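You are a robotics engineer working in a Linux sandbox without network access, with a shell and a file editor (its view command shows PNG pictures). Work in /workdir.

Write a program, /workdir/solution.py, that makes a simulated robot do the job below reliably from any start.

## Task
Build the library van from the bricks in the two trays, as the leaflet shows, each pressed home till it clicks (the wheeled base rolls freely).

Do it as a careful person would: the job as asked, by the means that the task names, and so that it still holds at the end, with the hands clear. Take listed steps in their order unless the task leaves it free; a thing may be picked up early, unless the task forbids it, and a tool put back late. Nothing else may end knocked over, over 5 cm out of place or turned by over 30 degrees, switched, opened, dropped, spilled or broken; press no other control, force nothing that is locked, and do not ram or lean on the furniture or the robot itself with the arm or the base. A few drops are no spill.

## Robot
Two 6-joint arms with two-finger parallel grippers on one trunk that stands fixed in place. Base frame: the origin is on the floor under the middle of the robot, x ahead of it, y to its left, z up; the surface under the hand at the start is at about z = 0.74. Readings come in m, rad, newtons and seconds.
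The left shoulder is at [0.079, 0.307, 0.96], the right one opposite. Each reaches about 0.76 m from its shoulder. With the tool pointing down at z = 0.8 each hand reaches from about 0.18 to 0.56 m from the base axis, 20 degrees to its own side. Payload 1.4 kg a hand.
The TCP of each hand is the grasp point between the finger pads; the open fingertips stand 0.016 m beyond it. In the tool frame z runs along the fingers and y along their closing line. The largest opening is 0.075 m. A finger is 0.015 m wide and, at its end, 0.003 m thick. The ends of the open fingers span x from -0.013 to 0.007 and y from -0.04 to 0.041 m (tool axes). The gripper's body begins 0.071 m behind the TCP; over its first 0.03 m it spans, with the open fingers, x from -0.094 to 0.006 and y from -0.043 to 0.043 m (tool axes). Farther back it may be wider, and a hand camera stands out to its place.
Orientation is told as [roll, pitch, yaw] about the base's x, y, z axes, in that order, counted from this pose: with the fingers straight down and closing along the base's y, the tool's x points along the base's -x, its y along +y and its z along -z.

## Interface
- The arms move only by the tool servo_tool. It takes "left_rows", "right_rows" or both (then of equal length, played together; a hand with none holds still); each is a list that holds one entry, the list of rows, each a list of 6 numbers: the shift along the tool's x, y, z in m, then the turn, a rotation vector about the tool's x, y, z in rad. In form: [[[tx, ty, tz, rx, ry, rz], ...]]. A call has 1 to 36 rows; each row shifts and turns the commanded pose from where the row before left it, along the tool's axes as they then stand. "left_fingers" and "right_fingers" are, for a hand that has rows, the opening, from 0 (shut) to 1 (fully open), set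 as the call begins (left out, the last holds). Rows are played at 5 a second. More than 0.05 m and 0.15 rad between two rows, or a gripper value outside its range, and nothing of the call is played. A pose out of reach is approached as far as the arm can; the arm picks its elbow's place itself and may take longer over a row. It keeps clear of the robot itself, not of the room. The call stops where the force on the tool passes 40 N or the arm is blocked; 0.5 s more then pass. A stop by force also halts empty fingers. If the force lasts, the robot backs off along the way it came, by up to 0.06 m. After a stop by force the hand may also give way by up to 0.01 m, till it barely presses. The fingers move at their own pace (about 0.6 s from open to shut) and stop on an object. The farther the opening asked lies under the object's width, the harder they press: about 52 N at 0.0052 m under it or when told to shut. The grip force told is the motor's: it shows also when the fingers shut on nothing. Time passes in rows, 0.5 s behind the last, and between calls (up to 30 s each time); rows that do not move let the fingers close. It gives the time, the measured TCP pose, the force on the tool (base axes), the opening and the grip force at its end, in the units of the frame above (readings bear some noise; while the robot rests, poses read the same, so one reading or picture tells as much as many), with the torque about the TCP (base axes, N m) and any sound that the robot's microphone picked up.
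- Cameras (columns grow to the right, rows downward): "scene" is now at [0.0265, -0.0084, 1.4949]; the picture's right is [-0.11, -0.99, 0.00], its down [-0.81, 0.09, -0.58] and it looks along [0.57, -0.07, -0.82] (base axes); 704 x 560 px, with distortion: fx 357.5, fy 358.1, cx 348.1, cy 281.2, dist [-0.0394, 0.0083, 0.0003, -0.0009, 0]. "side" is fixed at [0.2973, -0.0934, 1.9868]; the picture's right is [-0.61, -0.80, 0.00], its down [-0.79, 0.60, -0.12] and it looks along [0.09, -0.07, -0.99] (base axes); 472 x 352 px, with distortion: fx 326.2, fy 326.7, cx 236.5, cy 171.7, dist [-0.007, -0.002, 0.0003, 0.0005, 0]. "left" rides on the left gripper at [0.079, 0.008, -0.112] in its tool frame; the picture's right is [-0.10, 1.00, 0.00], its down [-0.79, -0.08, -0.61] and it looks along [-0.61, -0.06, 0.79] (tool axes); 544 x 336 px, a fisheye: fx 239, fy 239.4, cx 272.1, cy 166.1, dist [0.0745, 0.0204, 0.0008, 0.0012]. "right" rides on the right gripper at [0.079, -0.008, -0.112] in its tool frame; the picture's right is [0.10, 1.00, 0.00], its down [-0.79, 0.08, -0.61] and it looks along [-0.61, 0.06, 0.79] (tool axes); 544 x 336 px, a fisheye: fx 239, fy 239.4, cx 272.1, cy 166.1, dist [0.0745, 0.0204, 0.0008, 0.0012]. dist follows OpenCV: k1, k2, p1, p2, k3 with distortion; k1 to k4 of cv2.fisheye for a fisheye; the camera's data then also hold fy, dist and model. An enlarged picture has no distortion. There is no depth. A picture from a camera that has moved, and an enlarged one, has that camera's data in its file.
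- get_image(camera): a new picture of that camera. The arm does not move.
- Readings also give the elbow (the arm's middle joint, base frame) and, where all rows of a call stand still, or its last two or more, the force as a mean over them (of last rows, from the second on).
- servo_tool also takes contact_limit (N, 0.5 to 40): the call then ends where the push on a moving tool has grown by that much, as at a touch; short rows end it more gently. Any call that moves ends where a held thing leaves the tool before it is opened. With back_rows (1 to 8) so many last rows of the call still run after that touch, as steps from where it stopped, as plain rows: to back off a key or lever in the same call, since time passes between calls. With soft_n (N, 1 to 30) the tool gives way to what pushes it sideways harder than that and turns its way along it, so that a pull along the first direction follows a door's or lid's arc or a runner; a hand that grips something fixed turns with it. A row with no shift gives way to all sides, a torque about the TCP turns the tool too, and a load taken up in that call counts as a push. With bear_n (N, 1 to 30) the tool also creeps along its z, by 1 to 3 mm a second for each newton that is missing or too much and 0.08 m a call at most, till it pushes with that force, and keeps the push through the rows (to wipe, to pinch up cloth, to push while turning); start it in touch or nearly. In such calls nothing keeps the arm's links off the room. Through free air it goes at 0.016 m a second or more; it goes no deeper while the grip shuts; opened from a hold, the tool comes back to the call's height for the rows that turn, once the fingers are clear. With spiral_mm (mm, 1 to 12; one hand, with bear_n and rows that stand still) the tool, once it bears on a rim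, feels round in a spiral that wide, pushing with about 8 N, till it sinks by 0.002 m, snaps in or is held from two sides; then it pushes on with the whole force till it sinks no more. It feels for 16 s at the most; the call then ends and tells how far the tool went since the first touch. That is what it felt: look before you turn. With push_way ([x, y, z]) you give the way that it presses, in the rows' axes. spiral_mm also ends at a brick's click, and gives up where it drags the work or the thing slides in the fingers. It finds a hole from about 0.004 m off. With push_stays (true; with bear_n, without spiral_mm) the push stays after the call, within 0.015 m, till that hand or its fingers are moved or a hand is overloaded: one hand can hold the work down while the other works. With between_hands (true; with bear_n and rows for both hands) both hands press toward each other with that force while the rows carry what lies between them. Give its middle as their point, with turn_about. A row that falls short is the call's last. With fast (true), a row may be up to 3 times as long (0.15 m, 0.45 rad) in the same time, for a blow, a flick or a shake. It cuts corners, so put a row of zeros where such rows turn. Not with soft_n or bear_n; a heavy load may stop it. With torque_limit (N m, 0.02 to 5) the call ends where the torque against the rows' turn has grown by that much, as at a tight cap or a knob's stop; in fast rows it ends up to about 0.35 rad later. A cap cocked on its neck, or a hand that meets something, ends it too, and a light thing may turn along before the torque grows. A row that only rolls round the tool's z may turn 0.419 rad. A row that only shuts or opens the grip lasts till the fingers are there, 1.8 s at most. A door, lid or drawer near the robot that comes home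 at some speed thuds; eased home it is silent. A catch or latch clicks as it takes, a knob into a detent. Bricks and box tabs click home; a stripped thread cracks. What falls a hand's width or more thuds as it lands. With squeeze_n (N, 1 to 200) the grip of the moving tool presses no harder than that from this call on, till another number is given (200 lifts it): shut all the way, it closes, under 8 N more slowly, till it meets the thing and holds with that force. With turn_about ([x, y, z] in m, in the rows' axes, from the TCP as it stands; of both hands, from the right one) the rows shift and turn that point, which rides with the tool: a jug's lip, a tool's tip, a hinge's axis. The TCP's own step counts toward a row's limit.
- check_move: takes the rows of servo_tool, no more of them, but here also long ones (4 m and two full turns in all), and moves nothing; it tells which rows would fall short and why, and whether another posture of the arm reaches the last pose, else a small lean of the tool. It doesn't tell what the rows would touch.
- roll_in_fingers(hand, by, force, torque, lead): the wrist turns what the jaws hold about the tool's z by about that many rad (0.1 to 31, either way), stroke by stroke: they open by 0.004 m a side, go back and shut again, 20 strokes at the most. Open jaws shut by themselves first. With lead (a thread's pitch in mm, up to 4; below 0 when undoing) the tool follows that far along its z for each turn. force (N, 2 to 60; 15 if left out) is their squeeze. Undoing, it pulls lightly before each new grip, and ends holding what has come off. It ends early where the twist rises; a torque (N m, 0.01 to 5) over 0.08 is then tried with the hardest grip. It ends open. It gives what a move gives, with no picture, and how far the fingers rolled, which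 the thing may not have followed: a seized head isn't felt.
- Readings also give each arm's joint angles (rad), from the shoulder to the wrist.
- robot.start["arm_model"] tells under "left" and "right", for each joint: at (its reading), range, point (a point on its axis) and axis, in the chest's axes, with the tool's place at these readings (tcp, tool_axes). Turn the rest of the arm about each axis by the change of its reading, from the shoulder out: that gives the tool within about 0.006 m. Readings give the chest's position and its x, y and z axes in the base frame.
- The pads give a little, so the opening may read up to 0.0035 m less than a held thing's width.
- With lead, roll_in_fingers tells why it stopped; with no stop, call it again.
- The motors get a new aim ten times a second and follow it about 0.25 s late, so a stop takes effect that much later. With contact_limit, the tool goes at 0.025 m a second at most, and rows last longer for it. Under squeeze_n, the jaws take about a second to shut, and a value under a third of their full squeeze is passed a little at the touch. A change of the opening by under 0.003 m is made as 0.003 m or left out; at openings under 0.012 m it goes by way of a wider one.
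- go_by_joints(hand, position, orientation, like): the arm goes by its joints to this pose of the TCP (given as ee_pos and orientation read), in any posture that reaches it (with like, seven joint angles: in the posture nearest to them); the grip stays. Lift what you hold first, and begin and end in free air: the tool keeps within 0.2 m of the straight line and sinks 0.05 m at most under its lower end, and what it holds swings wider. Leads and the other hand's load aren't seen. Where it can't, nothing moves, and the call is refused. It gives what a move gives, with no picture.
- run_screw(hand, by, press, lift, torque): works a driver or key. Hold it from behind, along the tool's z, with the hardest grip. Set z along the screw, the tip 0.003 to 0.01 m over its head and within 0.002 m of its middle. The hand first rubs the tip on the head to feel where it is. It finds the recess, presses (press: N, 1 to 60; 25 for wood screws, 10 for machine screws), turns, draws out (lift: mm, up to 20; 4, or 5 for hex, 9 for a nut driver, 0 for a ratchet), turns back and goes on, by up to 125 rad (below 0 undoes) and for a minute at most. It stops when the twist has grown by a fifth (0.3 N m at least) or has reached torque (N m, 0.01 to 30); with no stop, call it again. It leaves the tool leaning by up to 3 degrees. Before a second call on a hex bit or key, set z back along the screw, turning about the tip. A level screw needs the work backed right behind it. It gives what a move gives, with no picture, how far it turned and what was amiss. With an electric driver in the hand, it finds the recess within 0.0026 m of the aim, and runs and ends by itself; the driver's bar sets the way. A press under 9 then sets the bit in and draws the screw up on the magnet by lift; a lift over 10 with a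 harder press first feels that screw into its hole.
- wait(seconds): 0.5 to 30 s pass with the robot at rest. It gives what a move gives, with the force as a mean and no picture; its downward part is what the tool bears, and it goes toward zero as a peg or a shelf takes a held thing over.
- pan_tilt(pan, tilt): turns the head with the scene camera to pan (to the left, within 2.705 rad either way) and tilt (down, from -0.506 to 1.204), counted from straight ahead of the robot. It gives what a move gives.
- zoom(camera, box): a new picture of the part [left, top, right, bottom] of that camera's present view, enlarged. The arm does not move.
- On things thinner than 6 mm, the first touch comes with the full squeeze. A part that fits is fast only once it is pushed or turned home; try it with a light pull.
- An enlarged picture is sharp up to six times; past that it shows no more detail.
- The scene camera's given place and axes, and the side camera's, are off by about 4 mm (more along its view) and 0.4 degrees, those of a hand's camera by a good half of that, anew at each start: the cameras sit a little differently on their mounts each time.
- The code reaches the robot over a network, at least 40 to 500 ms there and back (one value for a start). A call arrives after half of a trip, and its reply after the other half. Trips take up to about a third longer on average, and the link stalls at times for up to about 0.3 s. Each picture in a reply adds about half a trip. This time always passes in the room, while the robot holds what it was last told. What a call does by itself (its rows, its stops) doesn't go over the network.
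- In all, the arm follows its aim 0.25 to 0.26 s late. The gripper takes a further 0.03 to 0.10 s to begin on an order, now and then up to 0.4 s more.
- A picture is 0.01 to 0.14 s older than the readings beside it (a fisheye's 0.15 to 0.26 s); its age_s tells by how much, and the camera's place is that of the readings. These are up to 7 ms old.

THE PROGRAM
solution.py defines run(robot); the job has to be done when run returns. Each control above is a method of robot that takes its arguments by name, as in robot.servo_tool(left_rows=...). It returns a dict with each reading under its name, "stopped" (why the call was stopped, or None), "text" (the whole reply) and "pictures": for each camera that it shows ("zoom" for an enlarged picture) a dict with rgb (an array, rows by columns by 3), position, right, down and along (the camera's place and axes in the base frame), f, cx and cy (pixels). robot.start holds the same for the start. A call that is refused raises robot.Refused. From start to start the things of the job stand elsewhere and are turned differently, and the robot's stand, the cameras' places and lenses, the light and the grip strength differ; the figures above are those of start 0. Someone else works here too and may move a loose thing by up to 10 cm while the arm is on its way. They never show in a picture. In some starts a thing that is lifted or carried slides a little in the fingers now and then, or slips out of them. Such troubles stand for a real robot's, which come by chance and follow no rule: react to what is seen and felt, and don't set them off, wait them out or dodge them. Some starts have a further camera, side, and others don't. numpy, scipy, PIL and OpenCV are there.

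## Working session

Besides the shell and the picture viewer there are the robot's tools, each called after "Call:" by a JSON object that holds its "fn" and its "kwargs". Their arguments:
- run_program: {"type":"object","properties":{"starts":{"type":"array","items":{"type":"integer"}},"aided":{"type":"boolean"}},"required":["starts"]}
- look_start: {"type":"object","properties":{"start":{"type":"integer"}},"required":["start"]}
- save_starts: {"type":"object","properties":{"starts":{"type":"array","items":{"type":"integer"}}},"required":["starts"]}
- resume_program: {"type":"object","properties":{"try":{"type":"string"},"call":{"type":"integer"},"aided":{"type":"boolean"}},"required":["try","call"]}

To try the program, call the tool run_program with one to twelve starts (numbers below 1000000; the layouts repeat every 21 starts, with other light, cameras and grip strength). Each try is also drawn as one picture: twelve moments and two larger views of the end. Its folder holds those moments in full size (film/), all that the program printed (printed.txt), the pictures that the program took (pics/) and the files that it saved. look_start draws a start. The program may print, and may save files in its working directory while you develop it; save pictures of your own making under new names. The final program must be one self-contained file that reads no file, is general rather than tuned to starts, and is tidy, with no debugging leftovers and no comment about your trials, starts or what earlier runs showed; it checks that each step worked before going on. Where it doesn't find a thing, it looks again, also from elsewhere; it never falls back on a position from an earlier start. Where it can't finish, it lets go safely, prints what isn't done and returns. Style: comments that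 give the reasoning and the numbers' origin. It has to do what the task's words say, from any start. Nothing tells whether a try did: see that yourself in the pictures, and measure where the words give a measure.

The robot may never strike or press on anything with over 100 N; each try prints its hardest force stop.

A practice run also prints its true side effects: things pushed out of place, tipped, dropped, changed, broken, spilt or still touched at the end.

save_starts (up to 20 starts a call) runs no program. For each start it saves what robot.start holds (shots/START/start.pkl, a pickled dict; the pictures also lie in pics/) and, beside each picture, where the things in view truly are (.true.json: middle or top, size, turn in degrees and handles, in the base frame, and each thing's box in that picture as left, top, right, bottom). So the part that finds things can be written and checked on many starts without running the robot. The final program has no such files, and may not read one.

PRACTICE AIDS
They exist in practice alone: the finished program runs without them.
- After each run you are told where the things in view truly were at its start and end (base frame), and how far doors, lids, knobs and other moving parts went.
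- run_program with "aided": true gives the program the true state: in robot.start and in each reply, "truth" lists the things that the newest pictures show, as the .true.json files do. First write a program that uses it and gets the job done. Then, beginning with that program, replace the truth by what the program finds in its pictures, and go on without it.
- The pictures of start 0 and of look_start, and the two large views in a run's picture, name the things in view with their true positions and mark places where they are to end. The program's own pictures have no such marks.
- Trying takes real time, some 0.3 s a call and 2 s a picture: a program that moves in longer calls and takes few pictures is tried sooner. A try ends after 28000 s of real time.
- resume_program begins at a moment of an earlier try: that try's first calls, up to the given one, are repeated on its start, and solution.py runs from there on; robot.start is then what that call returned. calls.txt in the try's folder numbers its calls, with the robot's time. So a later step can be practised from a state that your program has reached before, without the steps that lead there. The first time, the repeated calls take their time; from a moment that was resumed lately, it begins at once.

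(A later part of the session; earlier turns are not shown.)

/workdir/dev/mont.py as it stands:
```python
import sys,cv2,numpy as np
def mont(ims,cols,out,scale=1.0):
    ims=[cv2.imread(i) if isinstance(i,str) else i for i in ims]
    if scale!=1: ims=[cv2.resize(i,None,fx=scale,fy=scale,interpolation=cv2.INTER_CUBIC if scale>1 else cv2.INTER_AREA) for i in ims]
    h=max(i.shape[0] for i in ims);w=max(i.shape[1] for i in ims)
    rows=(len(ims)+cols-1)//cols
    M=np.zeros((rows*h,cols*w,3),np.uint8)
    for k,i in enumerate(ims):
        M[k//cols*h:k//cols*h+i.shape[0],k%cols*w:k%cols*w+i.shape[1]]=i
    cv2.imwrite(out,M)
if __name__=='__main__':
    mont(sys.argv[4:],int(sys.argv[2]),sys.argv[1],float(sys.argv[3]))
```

View /workdir/dev/m1.png

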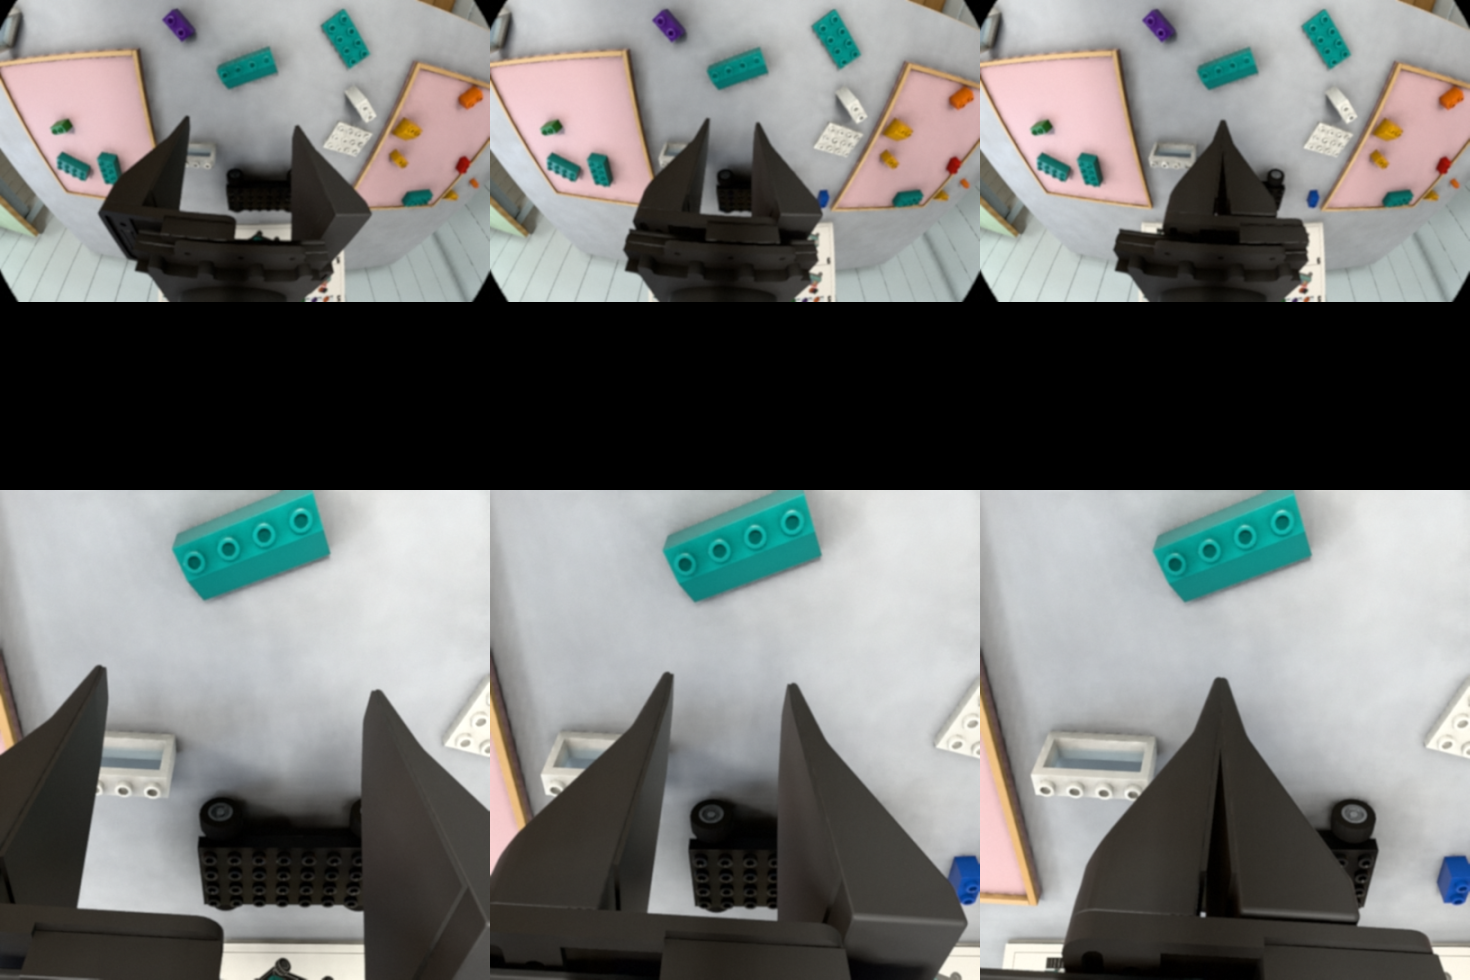

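View /workdir/dev/m2.png

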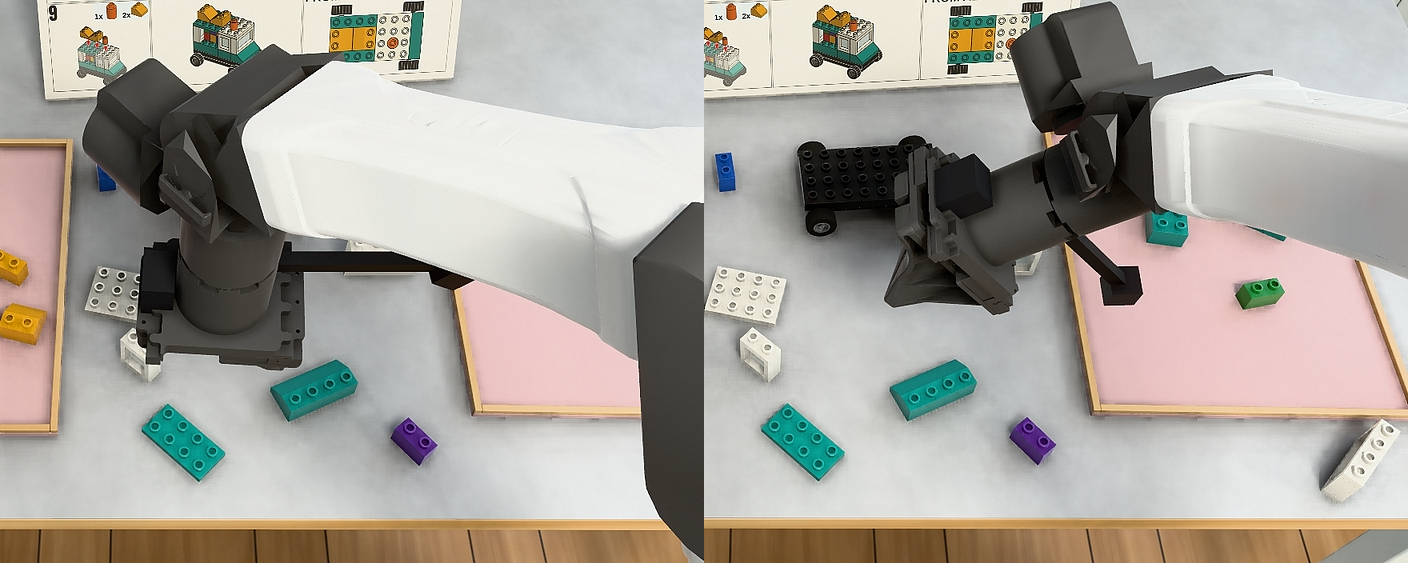

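```bash
cd /workdir; mkdir -p src; cat > dev/kin0.py <<'E'
import numpy as np
from scipy.spatial.transform import Rotation
DOWN=np.diag([-1.,1,-1])
JO=[0,1,3,4,5,6]
def rotvec(v): return Rotation.from_rotvec(v).as_matrix()
def logrot(R): return Rotation.from_matrix(R).as_rotvec()
def pose(R=np.eye(3),p=(0,0,0)):
    T=np.eye(4);T[:3,:3]=R;T[:3,3]=p;return T
def inv(T): return pose(T[:3,:3].T,-T[:3,:3].T@T[:3,3])
def rpose(r,h): return pose(Rotation.from_euler('xyz',r[h+'_orientation']).as_matrix()@DOWN,r[h+'_ee_pos'])
class Kin:
    def __init__(s,start,h):
        m=start['arm_model'][h]
        s.at=np.array(m['at'])[JO];s.rng=np.array(m['range'])[JO]
        s.pt=np.array(m['point'])[JO]+np.array([0,0,.96]);s.ax=np.array(m['axis'])[JO]
        s.ax/=np.linalg.norm(s.ax,axis=1)[:,None]
        s.T0=pose(Rotation.from_matrix(np.array(m['tool_axes']).T).as_matrix(),np.array(m['tcp'])+[0,0,.96])
    def fk(s,q,jac=False):
        T=np.eye(4);A=[];P=[]
        for i in range(6):
            A.append(T[:3,:3]@s.ax[i]);P.append(T[:3,:3]@s.pt[i]+T[:3,3])
            R=rotvec(s.ax[i]*(q[i]-s.at[i]));T=T@pose(R,s.pt[i]-R@s.pt[i])
        T=T@s.T0
        if not jac: return T
        A=np.array(A);P=np.array(P)
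        return T,np.vstack([np.cross(A,T[:3,3]-P).T,A.T])
    def ik(s,T,q):
        q=np.array(q,float)
        for i in range(50):
            F,J=s.fk(q,True)
            e=np.r_[T[:3,3]-F[:3,3],logrot(T[:3,:3]@F[:3,:3].T)]
            if abs(e).max()<1e-7:break
            d=np.linalg.solve(J.T@J+1e-6*np.eye(6),J.T@e);q+=d/max(1,abs(d).max()/.3)
        return q
E
cat > dev/spy.py <<'E'
"""dev only: logs every call and reply"""
import pickle,time,numpy as np
class Spy:
    def __init__(s,robot):
        s._r=robot;s.start=robot.start;s.Refused=robot.Refused;s.log=[];s._f=open('log.pkl','ab');s.n=0
        s._put(('start',{},s._strip(robot.start)))
    def _strip(s,r):
        o={k:v for k,v in r.items() if k!='pictures'}
        o['pictures']={c:{k:v for k,v in p.items() if k!='rgb'} for c,p in r.get('pictures',{}).items()}
        return o
    def _put(s,x): pickle.dump(x,s._f);s._f.flush()
    def note(s,tag,**k): s._put(('note',tag,k))
    def __getattr__(s,name):
        f=getattr(s._r,name)
        def g(**k):
            s.n+=1
            r=f(**k);s._put((name,k,s._strip(r)));return r
        return g
def load(d):
    o=[]
    with open(d+'/log.pkl','rb') as f:
        while 1:
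            try:o.append(pickle.load(f))
            except EOFError:return o
E
cat > dev/e2.py <<'E'
import sys; sys.path.insert(0,'/workdir/dev')
from kin0 import *; from spy import Spy
def run(robot):
    robot=Spy(robot)
    robot.zoom(camera='scene',box=[240,80,480,260])
    K={h:Kin(robot.start,h) for h in('left','right')}
    C={h:rpose(robot.start,h) for h in K}
    Q={h:K[h].ik(C[h],K[h].at) for h in K}
    def go(qs,**k):
        args={}
        for h in qs:
            rows=[]
            for q in qs[h]:
                T=K[h].fk(q);D=inv(C[h])@T;rows.append(list(D[:3,3])+list(logrot(D[:3,:3])));C[h]=T;Q[h]=q
            args[h+'_rows']=[rows]
        r=robot.servo_tool(**args,**k);robot.note('q',cmd={h:Q[h].copy() for h in K},r={k:v for k,v in r.items() if k!='pictures'});return r
    q0={h:K[h].ik(pose(DOWN,[.47,.25*s,.86]),Q[h]) for h,s in(('left',1),('right',-1))}
    go({h:[Q[h]+(q0[h]-Q[h])*t for t in np.linspace(0,1,15)[1:]] for h in K})
    # all joints together, small triangle
    for st,n in ((.004,16),(-.004,16),(.002,30),(-.002,30),(.01,6),(-.01,6)):
        for i in range(n):
            go({h:[Q[h]+st*np.array([1,-1,-1,1,1,1])]+[Q[h]+st*np.array([1,-1,-1,1,1,1])]*(h=='zz') for h in K})
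    rng=np.random.default_rng(0)
    for i in range(30):
        t={h:q0[h]+rng.uniform(-1,1,6)*[.15,.1,.1,.2,.2,.5]-[0,.1,0,0,0,0] for h in K}
        go({h:[Q[h]+(t[h]-Q[h])*u for u in np.r_[np.linspace(0,1,13)[1:]]] for h in K})
        go({h:[Q[h]] for h in K})
        go({h:[Q[h]] for h in K})
E
cp dev/e2.py solution.py
```

```text
(no output)
```

Call:
{"fn": "run_program", "kwargs": {"starts": [1,4]}}

```text
start 1: the program ran to its end; ended at 253 s after 196 calls; force stops 0; side effects: none; picture: runs/004_start1/film.png
truly, at the start (base frame, m): black wheeled base middle [0.48, -0.037, 0.758], turned 158.0 degrees; teal two-by-four brick middle [0.669, -0.353, 0.758], turned 177.0 degrees; teal two-by-four brick middle [0.476, -0.413, 0.758], turned 104.0 degrees; teal two-by-four brick middle [0.644, -0.049, 0.752], turned -73.0 degrees; teal two-by-four sloped brick middle [0.352, -0.147, 0.752], turned -48.0 degrees; red one-by-two brick middle [0.576, 0.06, 0.752], turned 20.0 degrees; yellow one-by-two brick middle [0.703, 0.364, 0.752], turned -130.0 degrees; blue one-by-two brick middle [0.592, 0.158, 0.758], turned 80.0 degrees; green one-by-two brick middle [0.641, -0.188, 0.752], turned -40.0 degrees; purple one-by-two brick middle [0.623, -0.421, 0.758], turned -64.0 degrees; orange one-by-two brick middle [0.366, 0.073, 0.752], turned 24.0 degrees; white one-by-two window frame middle [0.33, -0.334, 0.761], turned 108.0 degrees; white one-by-two window frame middle [0.337, -0.384, 0.761], turned -118.0 degrees; white one-by-four window frame middle [0.331, -0.242, 0.761], turned -89.0 degrees; white one-by-four window frame middle [0.437, -0.149, 0.761], turned 14.0 degrees; teal two-by-four building plate middle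 [0.549, 0.309, 0.751], turned -7.0 degrees
truly, at the end (base frame, m): black wheeled base middle [0.48, -0.037, 0.758], turned 158.0 degrees; teal two-by-four brick middle [0.669, -0.353, 0.758], turned 177.0 degrees; teal two-by-four brick middle [0.476, -0.413, 0.758], turned 104.0 degrees; teal two-by-four brick middle [0.644, -0.049, 0.752], turned -73.0 degrees; teal two-by-four sloped brick middle [0.352, -0.147, 0.752], turned -48.0 degrees; red one-by-two brick middle [0.576, 0.06, 0.752], turned 20.0 degrees; yellow one-by-two brick middle [0.703, 0.364, 0.752], turned -130.0 degrees; blue one-by-two brick middle [0.592, 0.158, 0.758], turned 80.0 degrees; green one-by-two brick middle [0.641, -0.188, 0.752], turned -40.0 degrees; purple one-by-two brick middle [0.623, -0.421, 0.758], turned -64.0 degrees; orange one-by-two brick middle [0.366, 0.073, 0.752], turned 24.0 degrees; white one-by-two window frame middle [0.33, -0.334, 0.761], turned 108.0 degrees; white one-by-two window frame middle [0.337, -0.384, 0.761], turned -118.0 degrees; white one-by-four window frame middle [0.331, -0.242, 0.761], turned -89.0 degrees; white one-by-four window frame middle [0.437, -0.149, 0.761], turned 14.0 degrees; teal two-by-four building plate middle [0.549, 0.309, 0.751], turned -7.0 degrees

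start 4: the program ran to its end; ended at 237 s after 196 calls; force stops 0; side effects: none; picture: runs/004_start4/film.png
truly, at the start (base frame, m): black wheeled base middle [0.548, -0.062, 0.758], turned 174.0 degrees; teal two-by-four brick middle [0.602, -0.461, 0.758], turned 32.0 degrees; teal two-by-four brick middle [0.564, -0.173, 0.752], turned 98.0 degrees; teal two-by-four brick middle [0.288, 0.106, 0.752], turned -153.0 degrees; teal two-by-four sloped brick middle [0.295, -0.425, 0.752], turned -170.0 degrees; red one-by-two brick middle [0.543, 0.444, 0.752], turned -97.0 degrees; yellow one-by-two brick middle [0.609, 0.309, 0.758], turned 178.0 degrees; blue one-by-two brick middle [0.502, 0.18, 0.758], turned -134.0 degrees; green one-by-two brick middle [0.418, -0.148, 0.752], turned -51.0 degrees; purple one-by-two brick middle [0.452, -0.441, 0.758], turned -59.0 degrees; orange one-by-two brick middle [0.635, 0.272, 0.758], turned -83.0 degrees; white one-by-two window frame middle [0.499, -0.182, 0.761], turned 59.0 degrees; white one-by-two window frame middle [0.261, -0.309, 0.761], turned 30.0 degrees; white one-by-four window frame middle [0.573, -0.334, 0.767], turned -8.0 degrees; white one-by-four window frame middle [0.605, -0.286, 0.767], turned -162.0 degrees; teal two-by-four building plate middle [0.367, 0.475, 0.745], turned 154.0 degrees
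truly, at the end (base frame, m): black wheeled base middle [0.548, -0.062, 0.758], turned 174.0 degrees; teal two-by-four brick middle [0.602, -0.461, 0.758], turned 32.0 degrees; teal two-by-four brick middle [0.564, -0.173, 0.752], turned 98.0 degrees; teal two-by-four brick middle [0.288, 0.106, 0.752], turned -153.0 degrees; teal two-by-four sloped brick middle [0.295, -0.425, 0.752], turned -170.0 degrees; red one-by-two brick middle [0.543, 0.444, 0.752], turned -97.0 degrees; yellow one-by-two brick middle [0.609, 0.309, 0.758], turned 178.0 degrees; blue one-by-two brick middle [0.502, 0.18, 0.758], turned -134.0 degrees; green one-by-two brick middle [0.418, -0.148, 0.752], turned -51.0 degrees; purple one-by-two brick middle [0.452, -0.441, 0.758], turned -59.0 degrees; orange one-by-two brick middle [0.635, 0.272, 0.758], turned -83.0 degrees; white one-by-two window frame middle [0.499, -0.182, 0.761], turned 59.0 degrees; white one-by-two window frame middle [0.261, -0.309, 0.761], turned 30.0 degrees; white one-by-four window frame middle [0.573, -0.334, 0.767], turned -8.0 degrees; white one-by-four window frame middle [0.605, -0.286, 0.767], turned -162.0 degrees; teal two-by-four building plate middle [0.367, 0.475, 0.745], turned 154.0 degrees
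```

```bash
cd /workdir; cat > dev/plot.py <<'E'
import cv2,numpy as np
COL=[(200,0,0),(0,0,220),(0,150,0),(0,140,220),(160,0,160),(90,90,90)]
def plot(series,title='',w=420,h=240,line=True):
    im=np.full((h,w,3),255,np.uint8)
    X=np.concatenate([np.asarray(s[0],float) for s in series]);Y=np.concatenate([np.asarray(s[1],float) for s in series])
    x0,x1,y0,y1=X.min(),X.max()+1e-9,Y.min(),Y.max()+1e-9
    f=lambda x,y:(int(40+(x-x0)/(x1-x0)*(w-50)),int(h-20-(y-y0)/(y1-y0)*(h-40)))
    if y0<0<y1: cv2.line(im,f(x0,0),f(x1,0),(200,200,200))
    for k,(x,y) in enumerate(series):
        P=[f(a,b) for a,b in zip(x,y)]
        for p in P: cv2.circle(im,p,1,COL[k%6],-1)
        if line:
            for a,b in zip(P,P[1:]): cv2.line(im,a,b,COL[k%6],1,cv2.LINE_AA)
    for t,p in ((title,(45,12)),('%.3g'%y1,(0,24)),('%.3g'%y0,(0,h-20)),('%.3g'%x0,(40,h-4)),('%.3g'%x1,(w-45,h-4))): cv2.putText(im,t,p,0,.4,(0,0,0),1,cv2.LINE_AA)
    return im
E
cat > dev/a2.py <<'E'
import sys; sys.path.insert(0,'/workdir/dev')
from kin0 import *; from spy import load; from plot import *; from mont import mont
np.set_printoptions(precision=2,suppress=True,linewidth=150)
S=[[] for _ in range(6)];S2=[[] for _ in range(6)];S3=[[] for _ in range(6)]
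for d in ('runs/004_start1','runs/004_start4'):
    L=load(d);st=L[0][2]
    N=[x[2] for x in L if x[0]=='note']
    for h in('left','right'):
        K=Kin(st,h)
        qc=np.array([n['cmd'][h] for n in N]);qm=np.array([np.array(n['r'][h+'_joint angles'])[JO] for n in N])
        T=[rpose(n['r'],h) for n in N]
        qi=np.array([K.ik(t,q) for t,q in zip(T,qm)])
        e=np.array([K.fk(q)[:3,3]-t[:3,3] for q,t in zip(qm,T)])
        print(d,h,'fk err mm',e.mean(0)*1e3,e.std(0)*1e3,'ik-meas mrad',(qi-qm).mean(0)*1e3,(qi-qm).std(0)*1e3)
        for j in range(6):
            S[j].append((np.arange(105),1e3*(qi-qc)[:105,j]))
            k=np.arange(105,195,3); dq=qc[k]-qc[k-1]
            S2[j].append((dq[:,j],1e3*(qi-qc)[k+2,j]))
            S3[j].append((dq[:,j],1e3*(qi[k+2]-qi[k+1])[:,j]))
mont([plot(S[j],f'j{j} meas-cmd mrad') for j in range(6)]+[plot(S2[j],f'j{j} err vs move',line=False) for j in range(6)]+[plot(S3[j],f'j{j} late creep',line=False) for j in range(6)],3,'dev/m1.png')
E
python3 dev/a2.py; python3 dev/mont.py dev/m2.png 2 1 runs/004_start*/pics/001_zoom.png
```

```text
runs/004_start1 left fk err mm [ 0.   -0.03  0.02] [0.24 0.3  0.29] ik-meas mrad [-0.02  0.13 -0.12  0.15  0.1  -0.05] [0.7  1.04 1.61 1.28 0.89 0.86]
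runs/004_start1 right fk err mm [-0.01  0.    0.02] [0.24 0.27 0.27] ik-meas mrad [-0.05  0.02  0.05 -0.08 -0.08  0.1 ] [0.64 1.01 1.63 1.3  0.89 0.81]
runs/004_start4 left fk err mm [ 0.02 -0.04  0.06] [0.24 0.27 0.28] ik-meas mrad [-0.09 -0.12  0.46 -0.38  0.   -0.15] [0.63 0.98 1.52 1.35 0.86 0.89]
runs/004_start4 right fk err mm [ 0.01  0.   -0.01] [0.23 0.26 0.28] ik-meas mrad [-0.02  0.1  -0.19  0.23 -0.01  0.04] [0.62 1.07 1.57 1.35 0.86 0.9 ]
```

View /workdir/dev/m1.png

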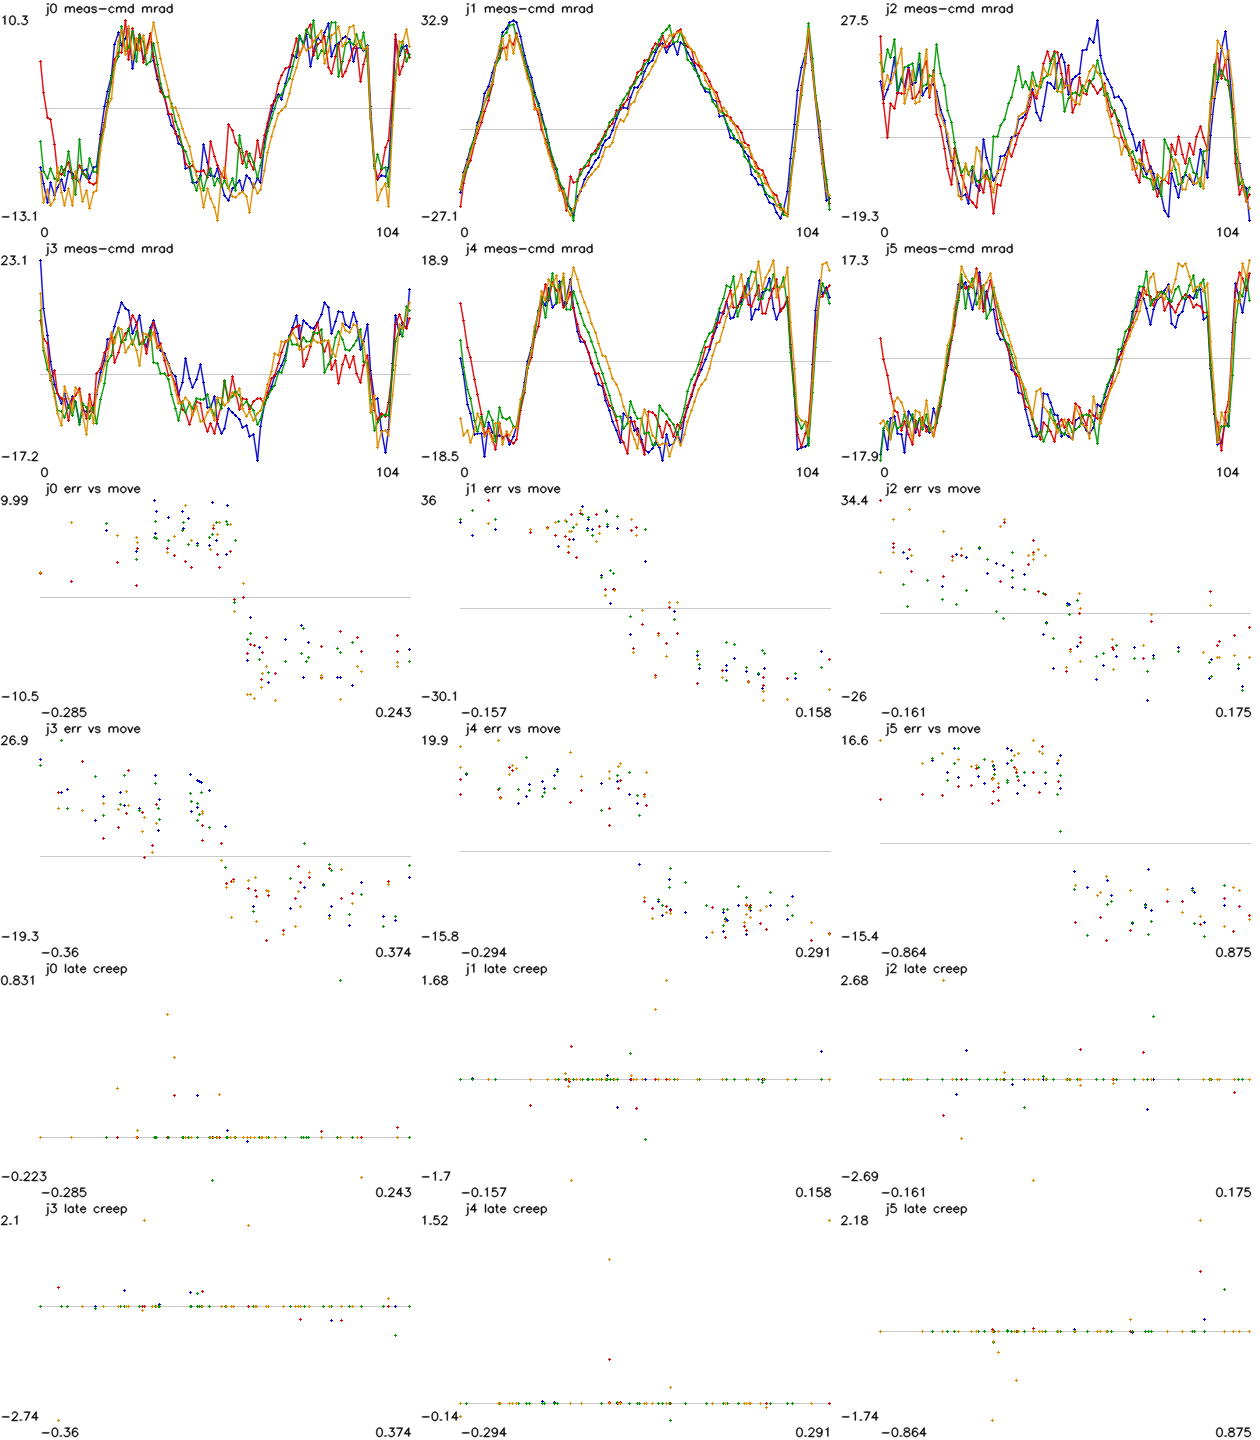

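View /workdir/dev/m2.png

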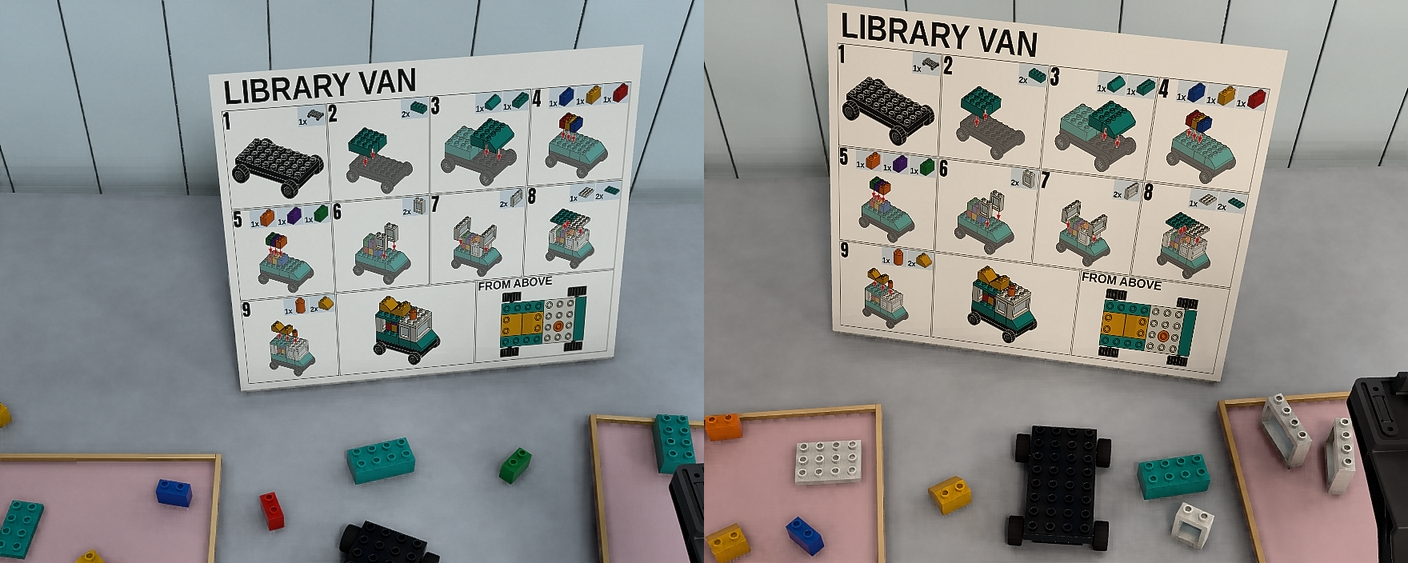

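```bash
cd /workdir; cat > dev/a3.py <<'E'
import sys; sys.path.insert(0,'/workdir/dev')
from kin0 import *; from spy import load; from plot import *; from mont import mont
np.set_printoptions(precision=2,suppress=True,linewidth=150)
S=[[] for _ in range(6)];S2=[[] for _ in range(6)]
for d in ('runs/004_start1','runs/004_start4'):
    L=load(d);st=L[0][2]
    N=[x[2] for x in L if x[0]=='note']
    for h in('left','right'):
        K=Kin(st,h)
        qc=np.array([n['cmd'][h] for n in N]);qm=np.array([np.array(n['r'][h+'_joint angles'])[JO] for n in N])
        tau=np.array([K.fk(q,True)[1].T@np.r_[n['r'][h+'_contact_force'],n['r'][h+'_torque']] for q,n in zip(qm,N)])
        e=qm-qc
        k=np.r_[1:105,107:195:3]
        o=[]
        for j in range(6):
            a=np.polyfit(e[k,j],tau[k,j],1);o.append('%.1f %.2f (%.2f)'%(a[0],a[1],np.std(tau[k,j]-np.polyval(a,e[k,j]))))
            S[j].append((e[k,j]*1e3,tau[k,j]));S2[j].append((1e3*(qc[33:93,j]-qc[33,j]),1e3*(qm[33:93,j]-qc[33,j])))
        print(d,h,o)
print(np.unique(qm[:,1])[:20].round(4)*1e3)
mont([plot(S[j],f'j{j} tau vs err',line=False) for j in range(6)]+[plot(S2[j],f'j{j} meas vs cmd') for j in range(6)],3,'dev/m1.png')
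E
python3 dev/a3.py
```

```text
runs/004_start1 left ['26.1 0.01 (0.22)', '21.8 0.08 (0.65)', '56.3 -0.02 (0.69)', '-8.8 0.04 (0.67)', '-2.6 -0.01 (0.11)', '6.4 0.00 (0.05)']
runs/004_start1 right ['26.4 0.03 (0.23)', '12.6 0.05 (0.68)', '70.0 -0.18 (0.73)', '-26.0 -0.06 (0.76)', '-1.3 -0.01 (0.10)', '6.7 0.00 (0.05)']
runs/004_start4 left ['27.3 -0.05 (0.21)', '18.0 0.11 (0.63)', '64.3 -0.00 (0.70)', '-13.3 0.07 (0.70)', '-2.7 0.02 (0.11)', '6.5 -0.01 (0.04)']
runs/004_start4 right ['29.0 -0.00 (0.21)', '14.0 0.10 (0.64)', '68.6 -0.13 (0.64)', '-33.0 0.00 (0.73)', '-1.8 0.02 (0.11)', '6.3 -0.02 (0.05)']
[635. 649. 663. 667. 668. 670. 672. 681. 686. 691. 696. 698. 700. 702. 705. 707. 712. 714. 719. 724.]
```

View /workdir/dev/m1.png

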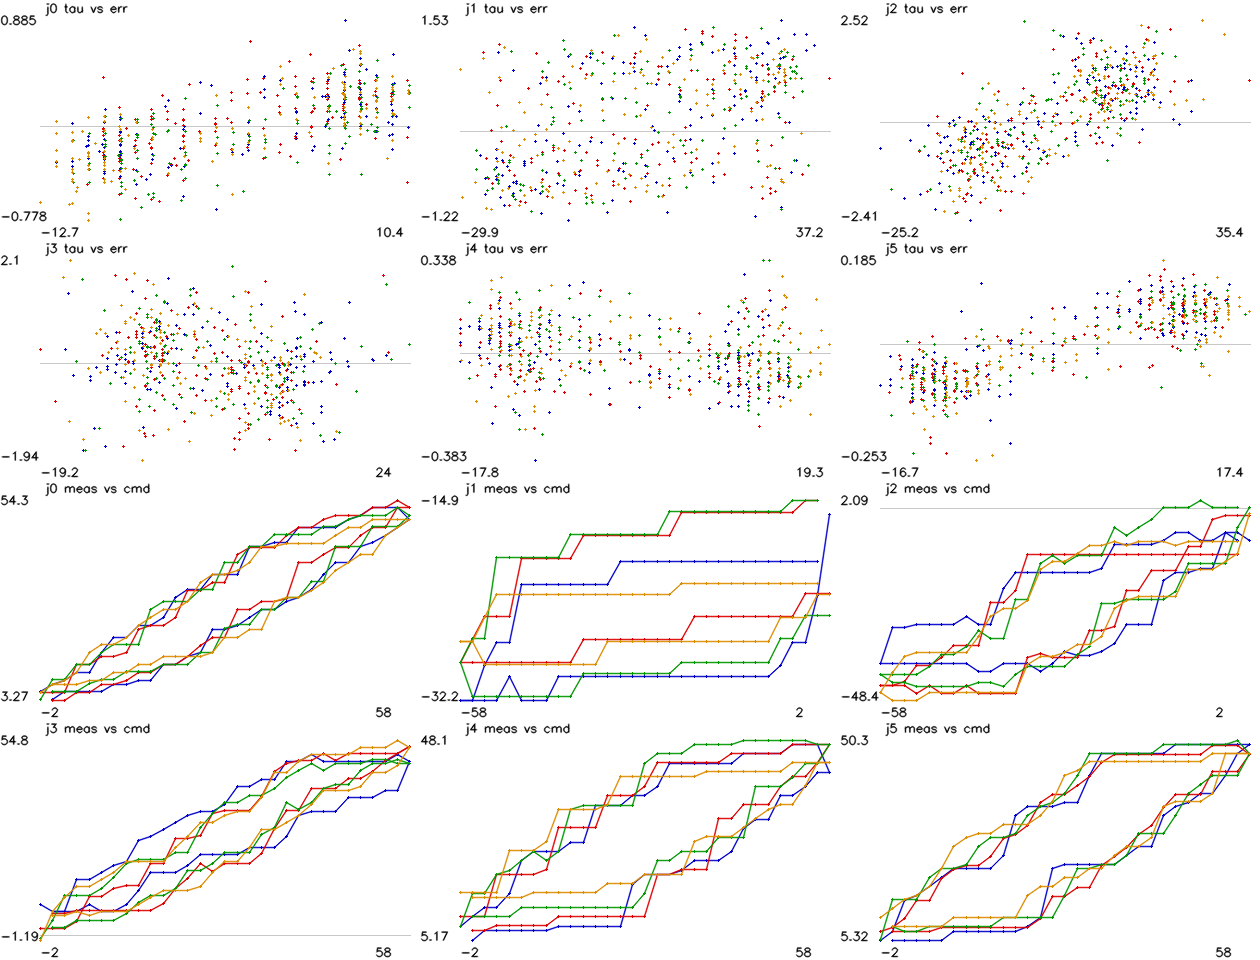

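```bash
cd /workdir; cat > src/10_math.py <<'E'
import itertools
import math

import cv2
import numpy as np
from scipy.spatial import ConvexHull
from scipy.spatial.transform import Rotation

MM = 0.001
DEG = math.pi / 180


# ---------------------------------------------------------------------------
# Poses (4 x 4 matrices)
# ---------------------------------------------------------------------------

def turn(vector):
    """Rotation matrix of a rotation vector."""
    return cv2.Rodrigues(np.asarray(vector, float))[0]


def turn_vector(matrix):
    return Rotation.from_matrix(matrix).as_rotvec()


def pose(rotation=np.eye(3), position=(0, 0, 0)):
    result = np.eye(4)
    result[:3, :3] = rotation
    result[:3, 3] = position
    return result


def shift(x=0.0, y=0.0, z=0.0):
    return pose(position=(x, y, z))


def spin(x=0.0, y=0.0, z=0.0):
    return pose(turn((x, y, z)))


def flat(x, y, z, yaw):
    """Pose of something that stands level."""
    return pose(turn((0, 0, yaw)), (x, y, z))


def inverse(frame):
    return pose(frame[:3, :3].T, -frame[:3, :3].T @ frame[:3, 3])


def apply(frame, points):
    return np.asarray(points) @ frame[:3, :3].T + frame[:3, 3]


def twist_of(frame):
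    """Shift and rotation vector of a pose, as six numbers."""
    return np.r_[frame[:3, 3], turn_vector(frame[:3, :3])]


def pose_of(twist):
    return pose(turn(twist[3:]), twist[:3])


def yaw_of(frame):
    return math.atan2(frame[1, 0], frame[0, 0])


def wrap(angle):
    return (angle + math.pi) % (2 * math.pi) - math.pi


def axes_pose(axes, position):
    """Pose from three rounded axes."""
    return pose(Rotation.from_matrix(np.array(axes, float).T).as_matrix(), position)

E
cat > dev/e3.py <<'E'
import sys; sys.path.insert(0,'/workdir/dev')
from kin0 import *; from spy import Spy
def run(robot):
    robot=Spy(robot)
    K={h:Kin(robot.start,h) for h in('left','right')}
    C={h:rpose(robot.start,h) for h in K}
    Q={h:K[h].ik(C[h],K[h].at) for h in K}
    def go(tg,**k):
        args={}
        n=int(max(abs(tg[h]-Q[h]).max() for h in tg)/.06)+2
        for h in tg:
            rows=[];q0=Q[h]
            for t in np.r_[np.linspace(0,1,n+1)[1:],1,1]:
                q=q0+(tg[h]-q0)*t
                T=K[h].fk(q);D=inv(C[h])@T;rows.append(list(D[:3,3])+list(logrot(D[:3,:3])));C[h]=T;Q[h]=q
            args[h+'_rows']=[rows]
        return robot.servo_tool(**args,**k)
    park={'left':np.array([-.5,-.1,1.62,1.3,1.57,0]),'right':np.array([-.5,-.1,1.62,1.3,1.57,0])}
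    r=go(park); print(r['left_ee_pos'],r['right_ee_pos'])
    robot.pan_tilt(pan=0,tilt=1.0)
    robot.get_image(camera='scene')
    for x in (20,180,340,500):
        for y in (150,270):
            robot.zoom(camera='scene',box=[x,y,x+190,y+151])
    for h in K:
        robot.zoom(camera=h,box=[172,60,372,260])
E
cp dev/e3.py solution.py; python3 - <<'E'
import sys,pickle; sys.path.insert(0,'dev')
from kin0 import *
st=pickle.load(open('shots/0/start.pkl','rb'))
for h in('left','right'): print(Kin(st,h).fk(np.array([-.5,-.1,1.62,1.3,1.57,0])).round(3))
E
```

```text
[[-8.330e-01 -4.790e-01  2.780e-01  2.970e-01]
 [-4.550e-01  8.780e-01  1.510e-01  4.290e-01]
 [-3.160e-01 -1.000e-03 -9.490e-01  1.053e+00]
 [ 0.000e+00  0.000e+00  0.000e+00  1.000e+00]]
[[-8.330e-01  4.790e-01  2.780e-01  2.970e-01]
 [ 4.550e-01  8.780e-01 -1.510e-01 -4.290e-01]
 [-3.160e-01  1.000e-03 -9.490e-01  1.053e+00]
 [ 0.000e+00  0.000e+00  0.000e+00  1.000e+00]]
```

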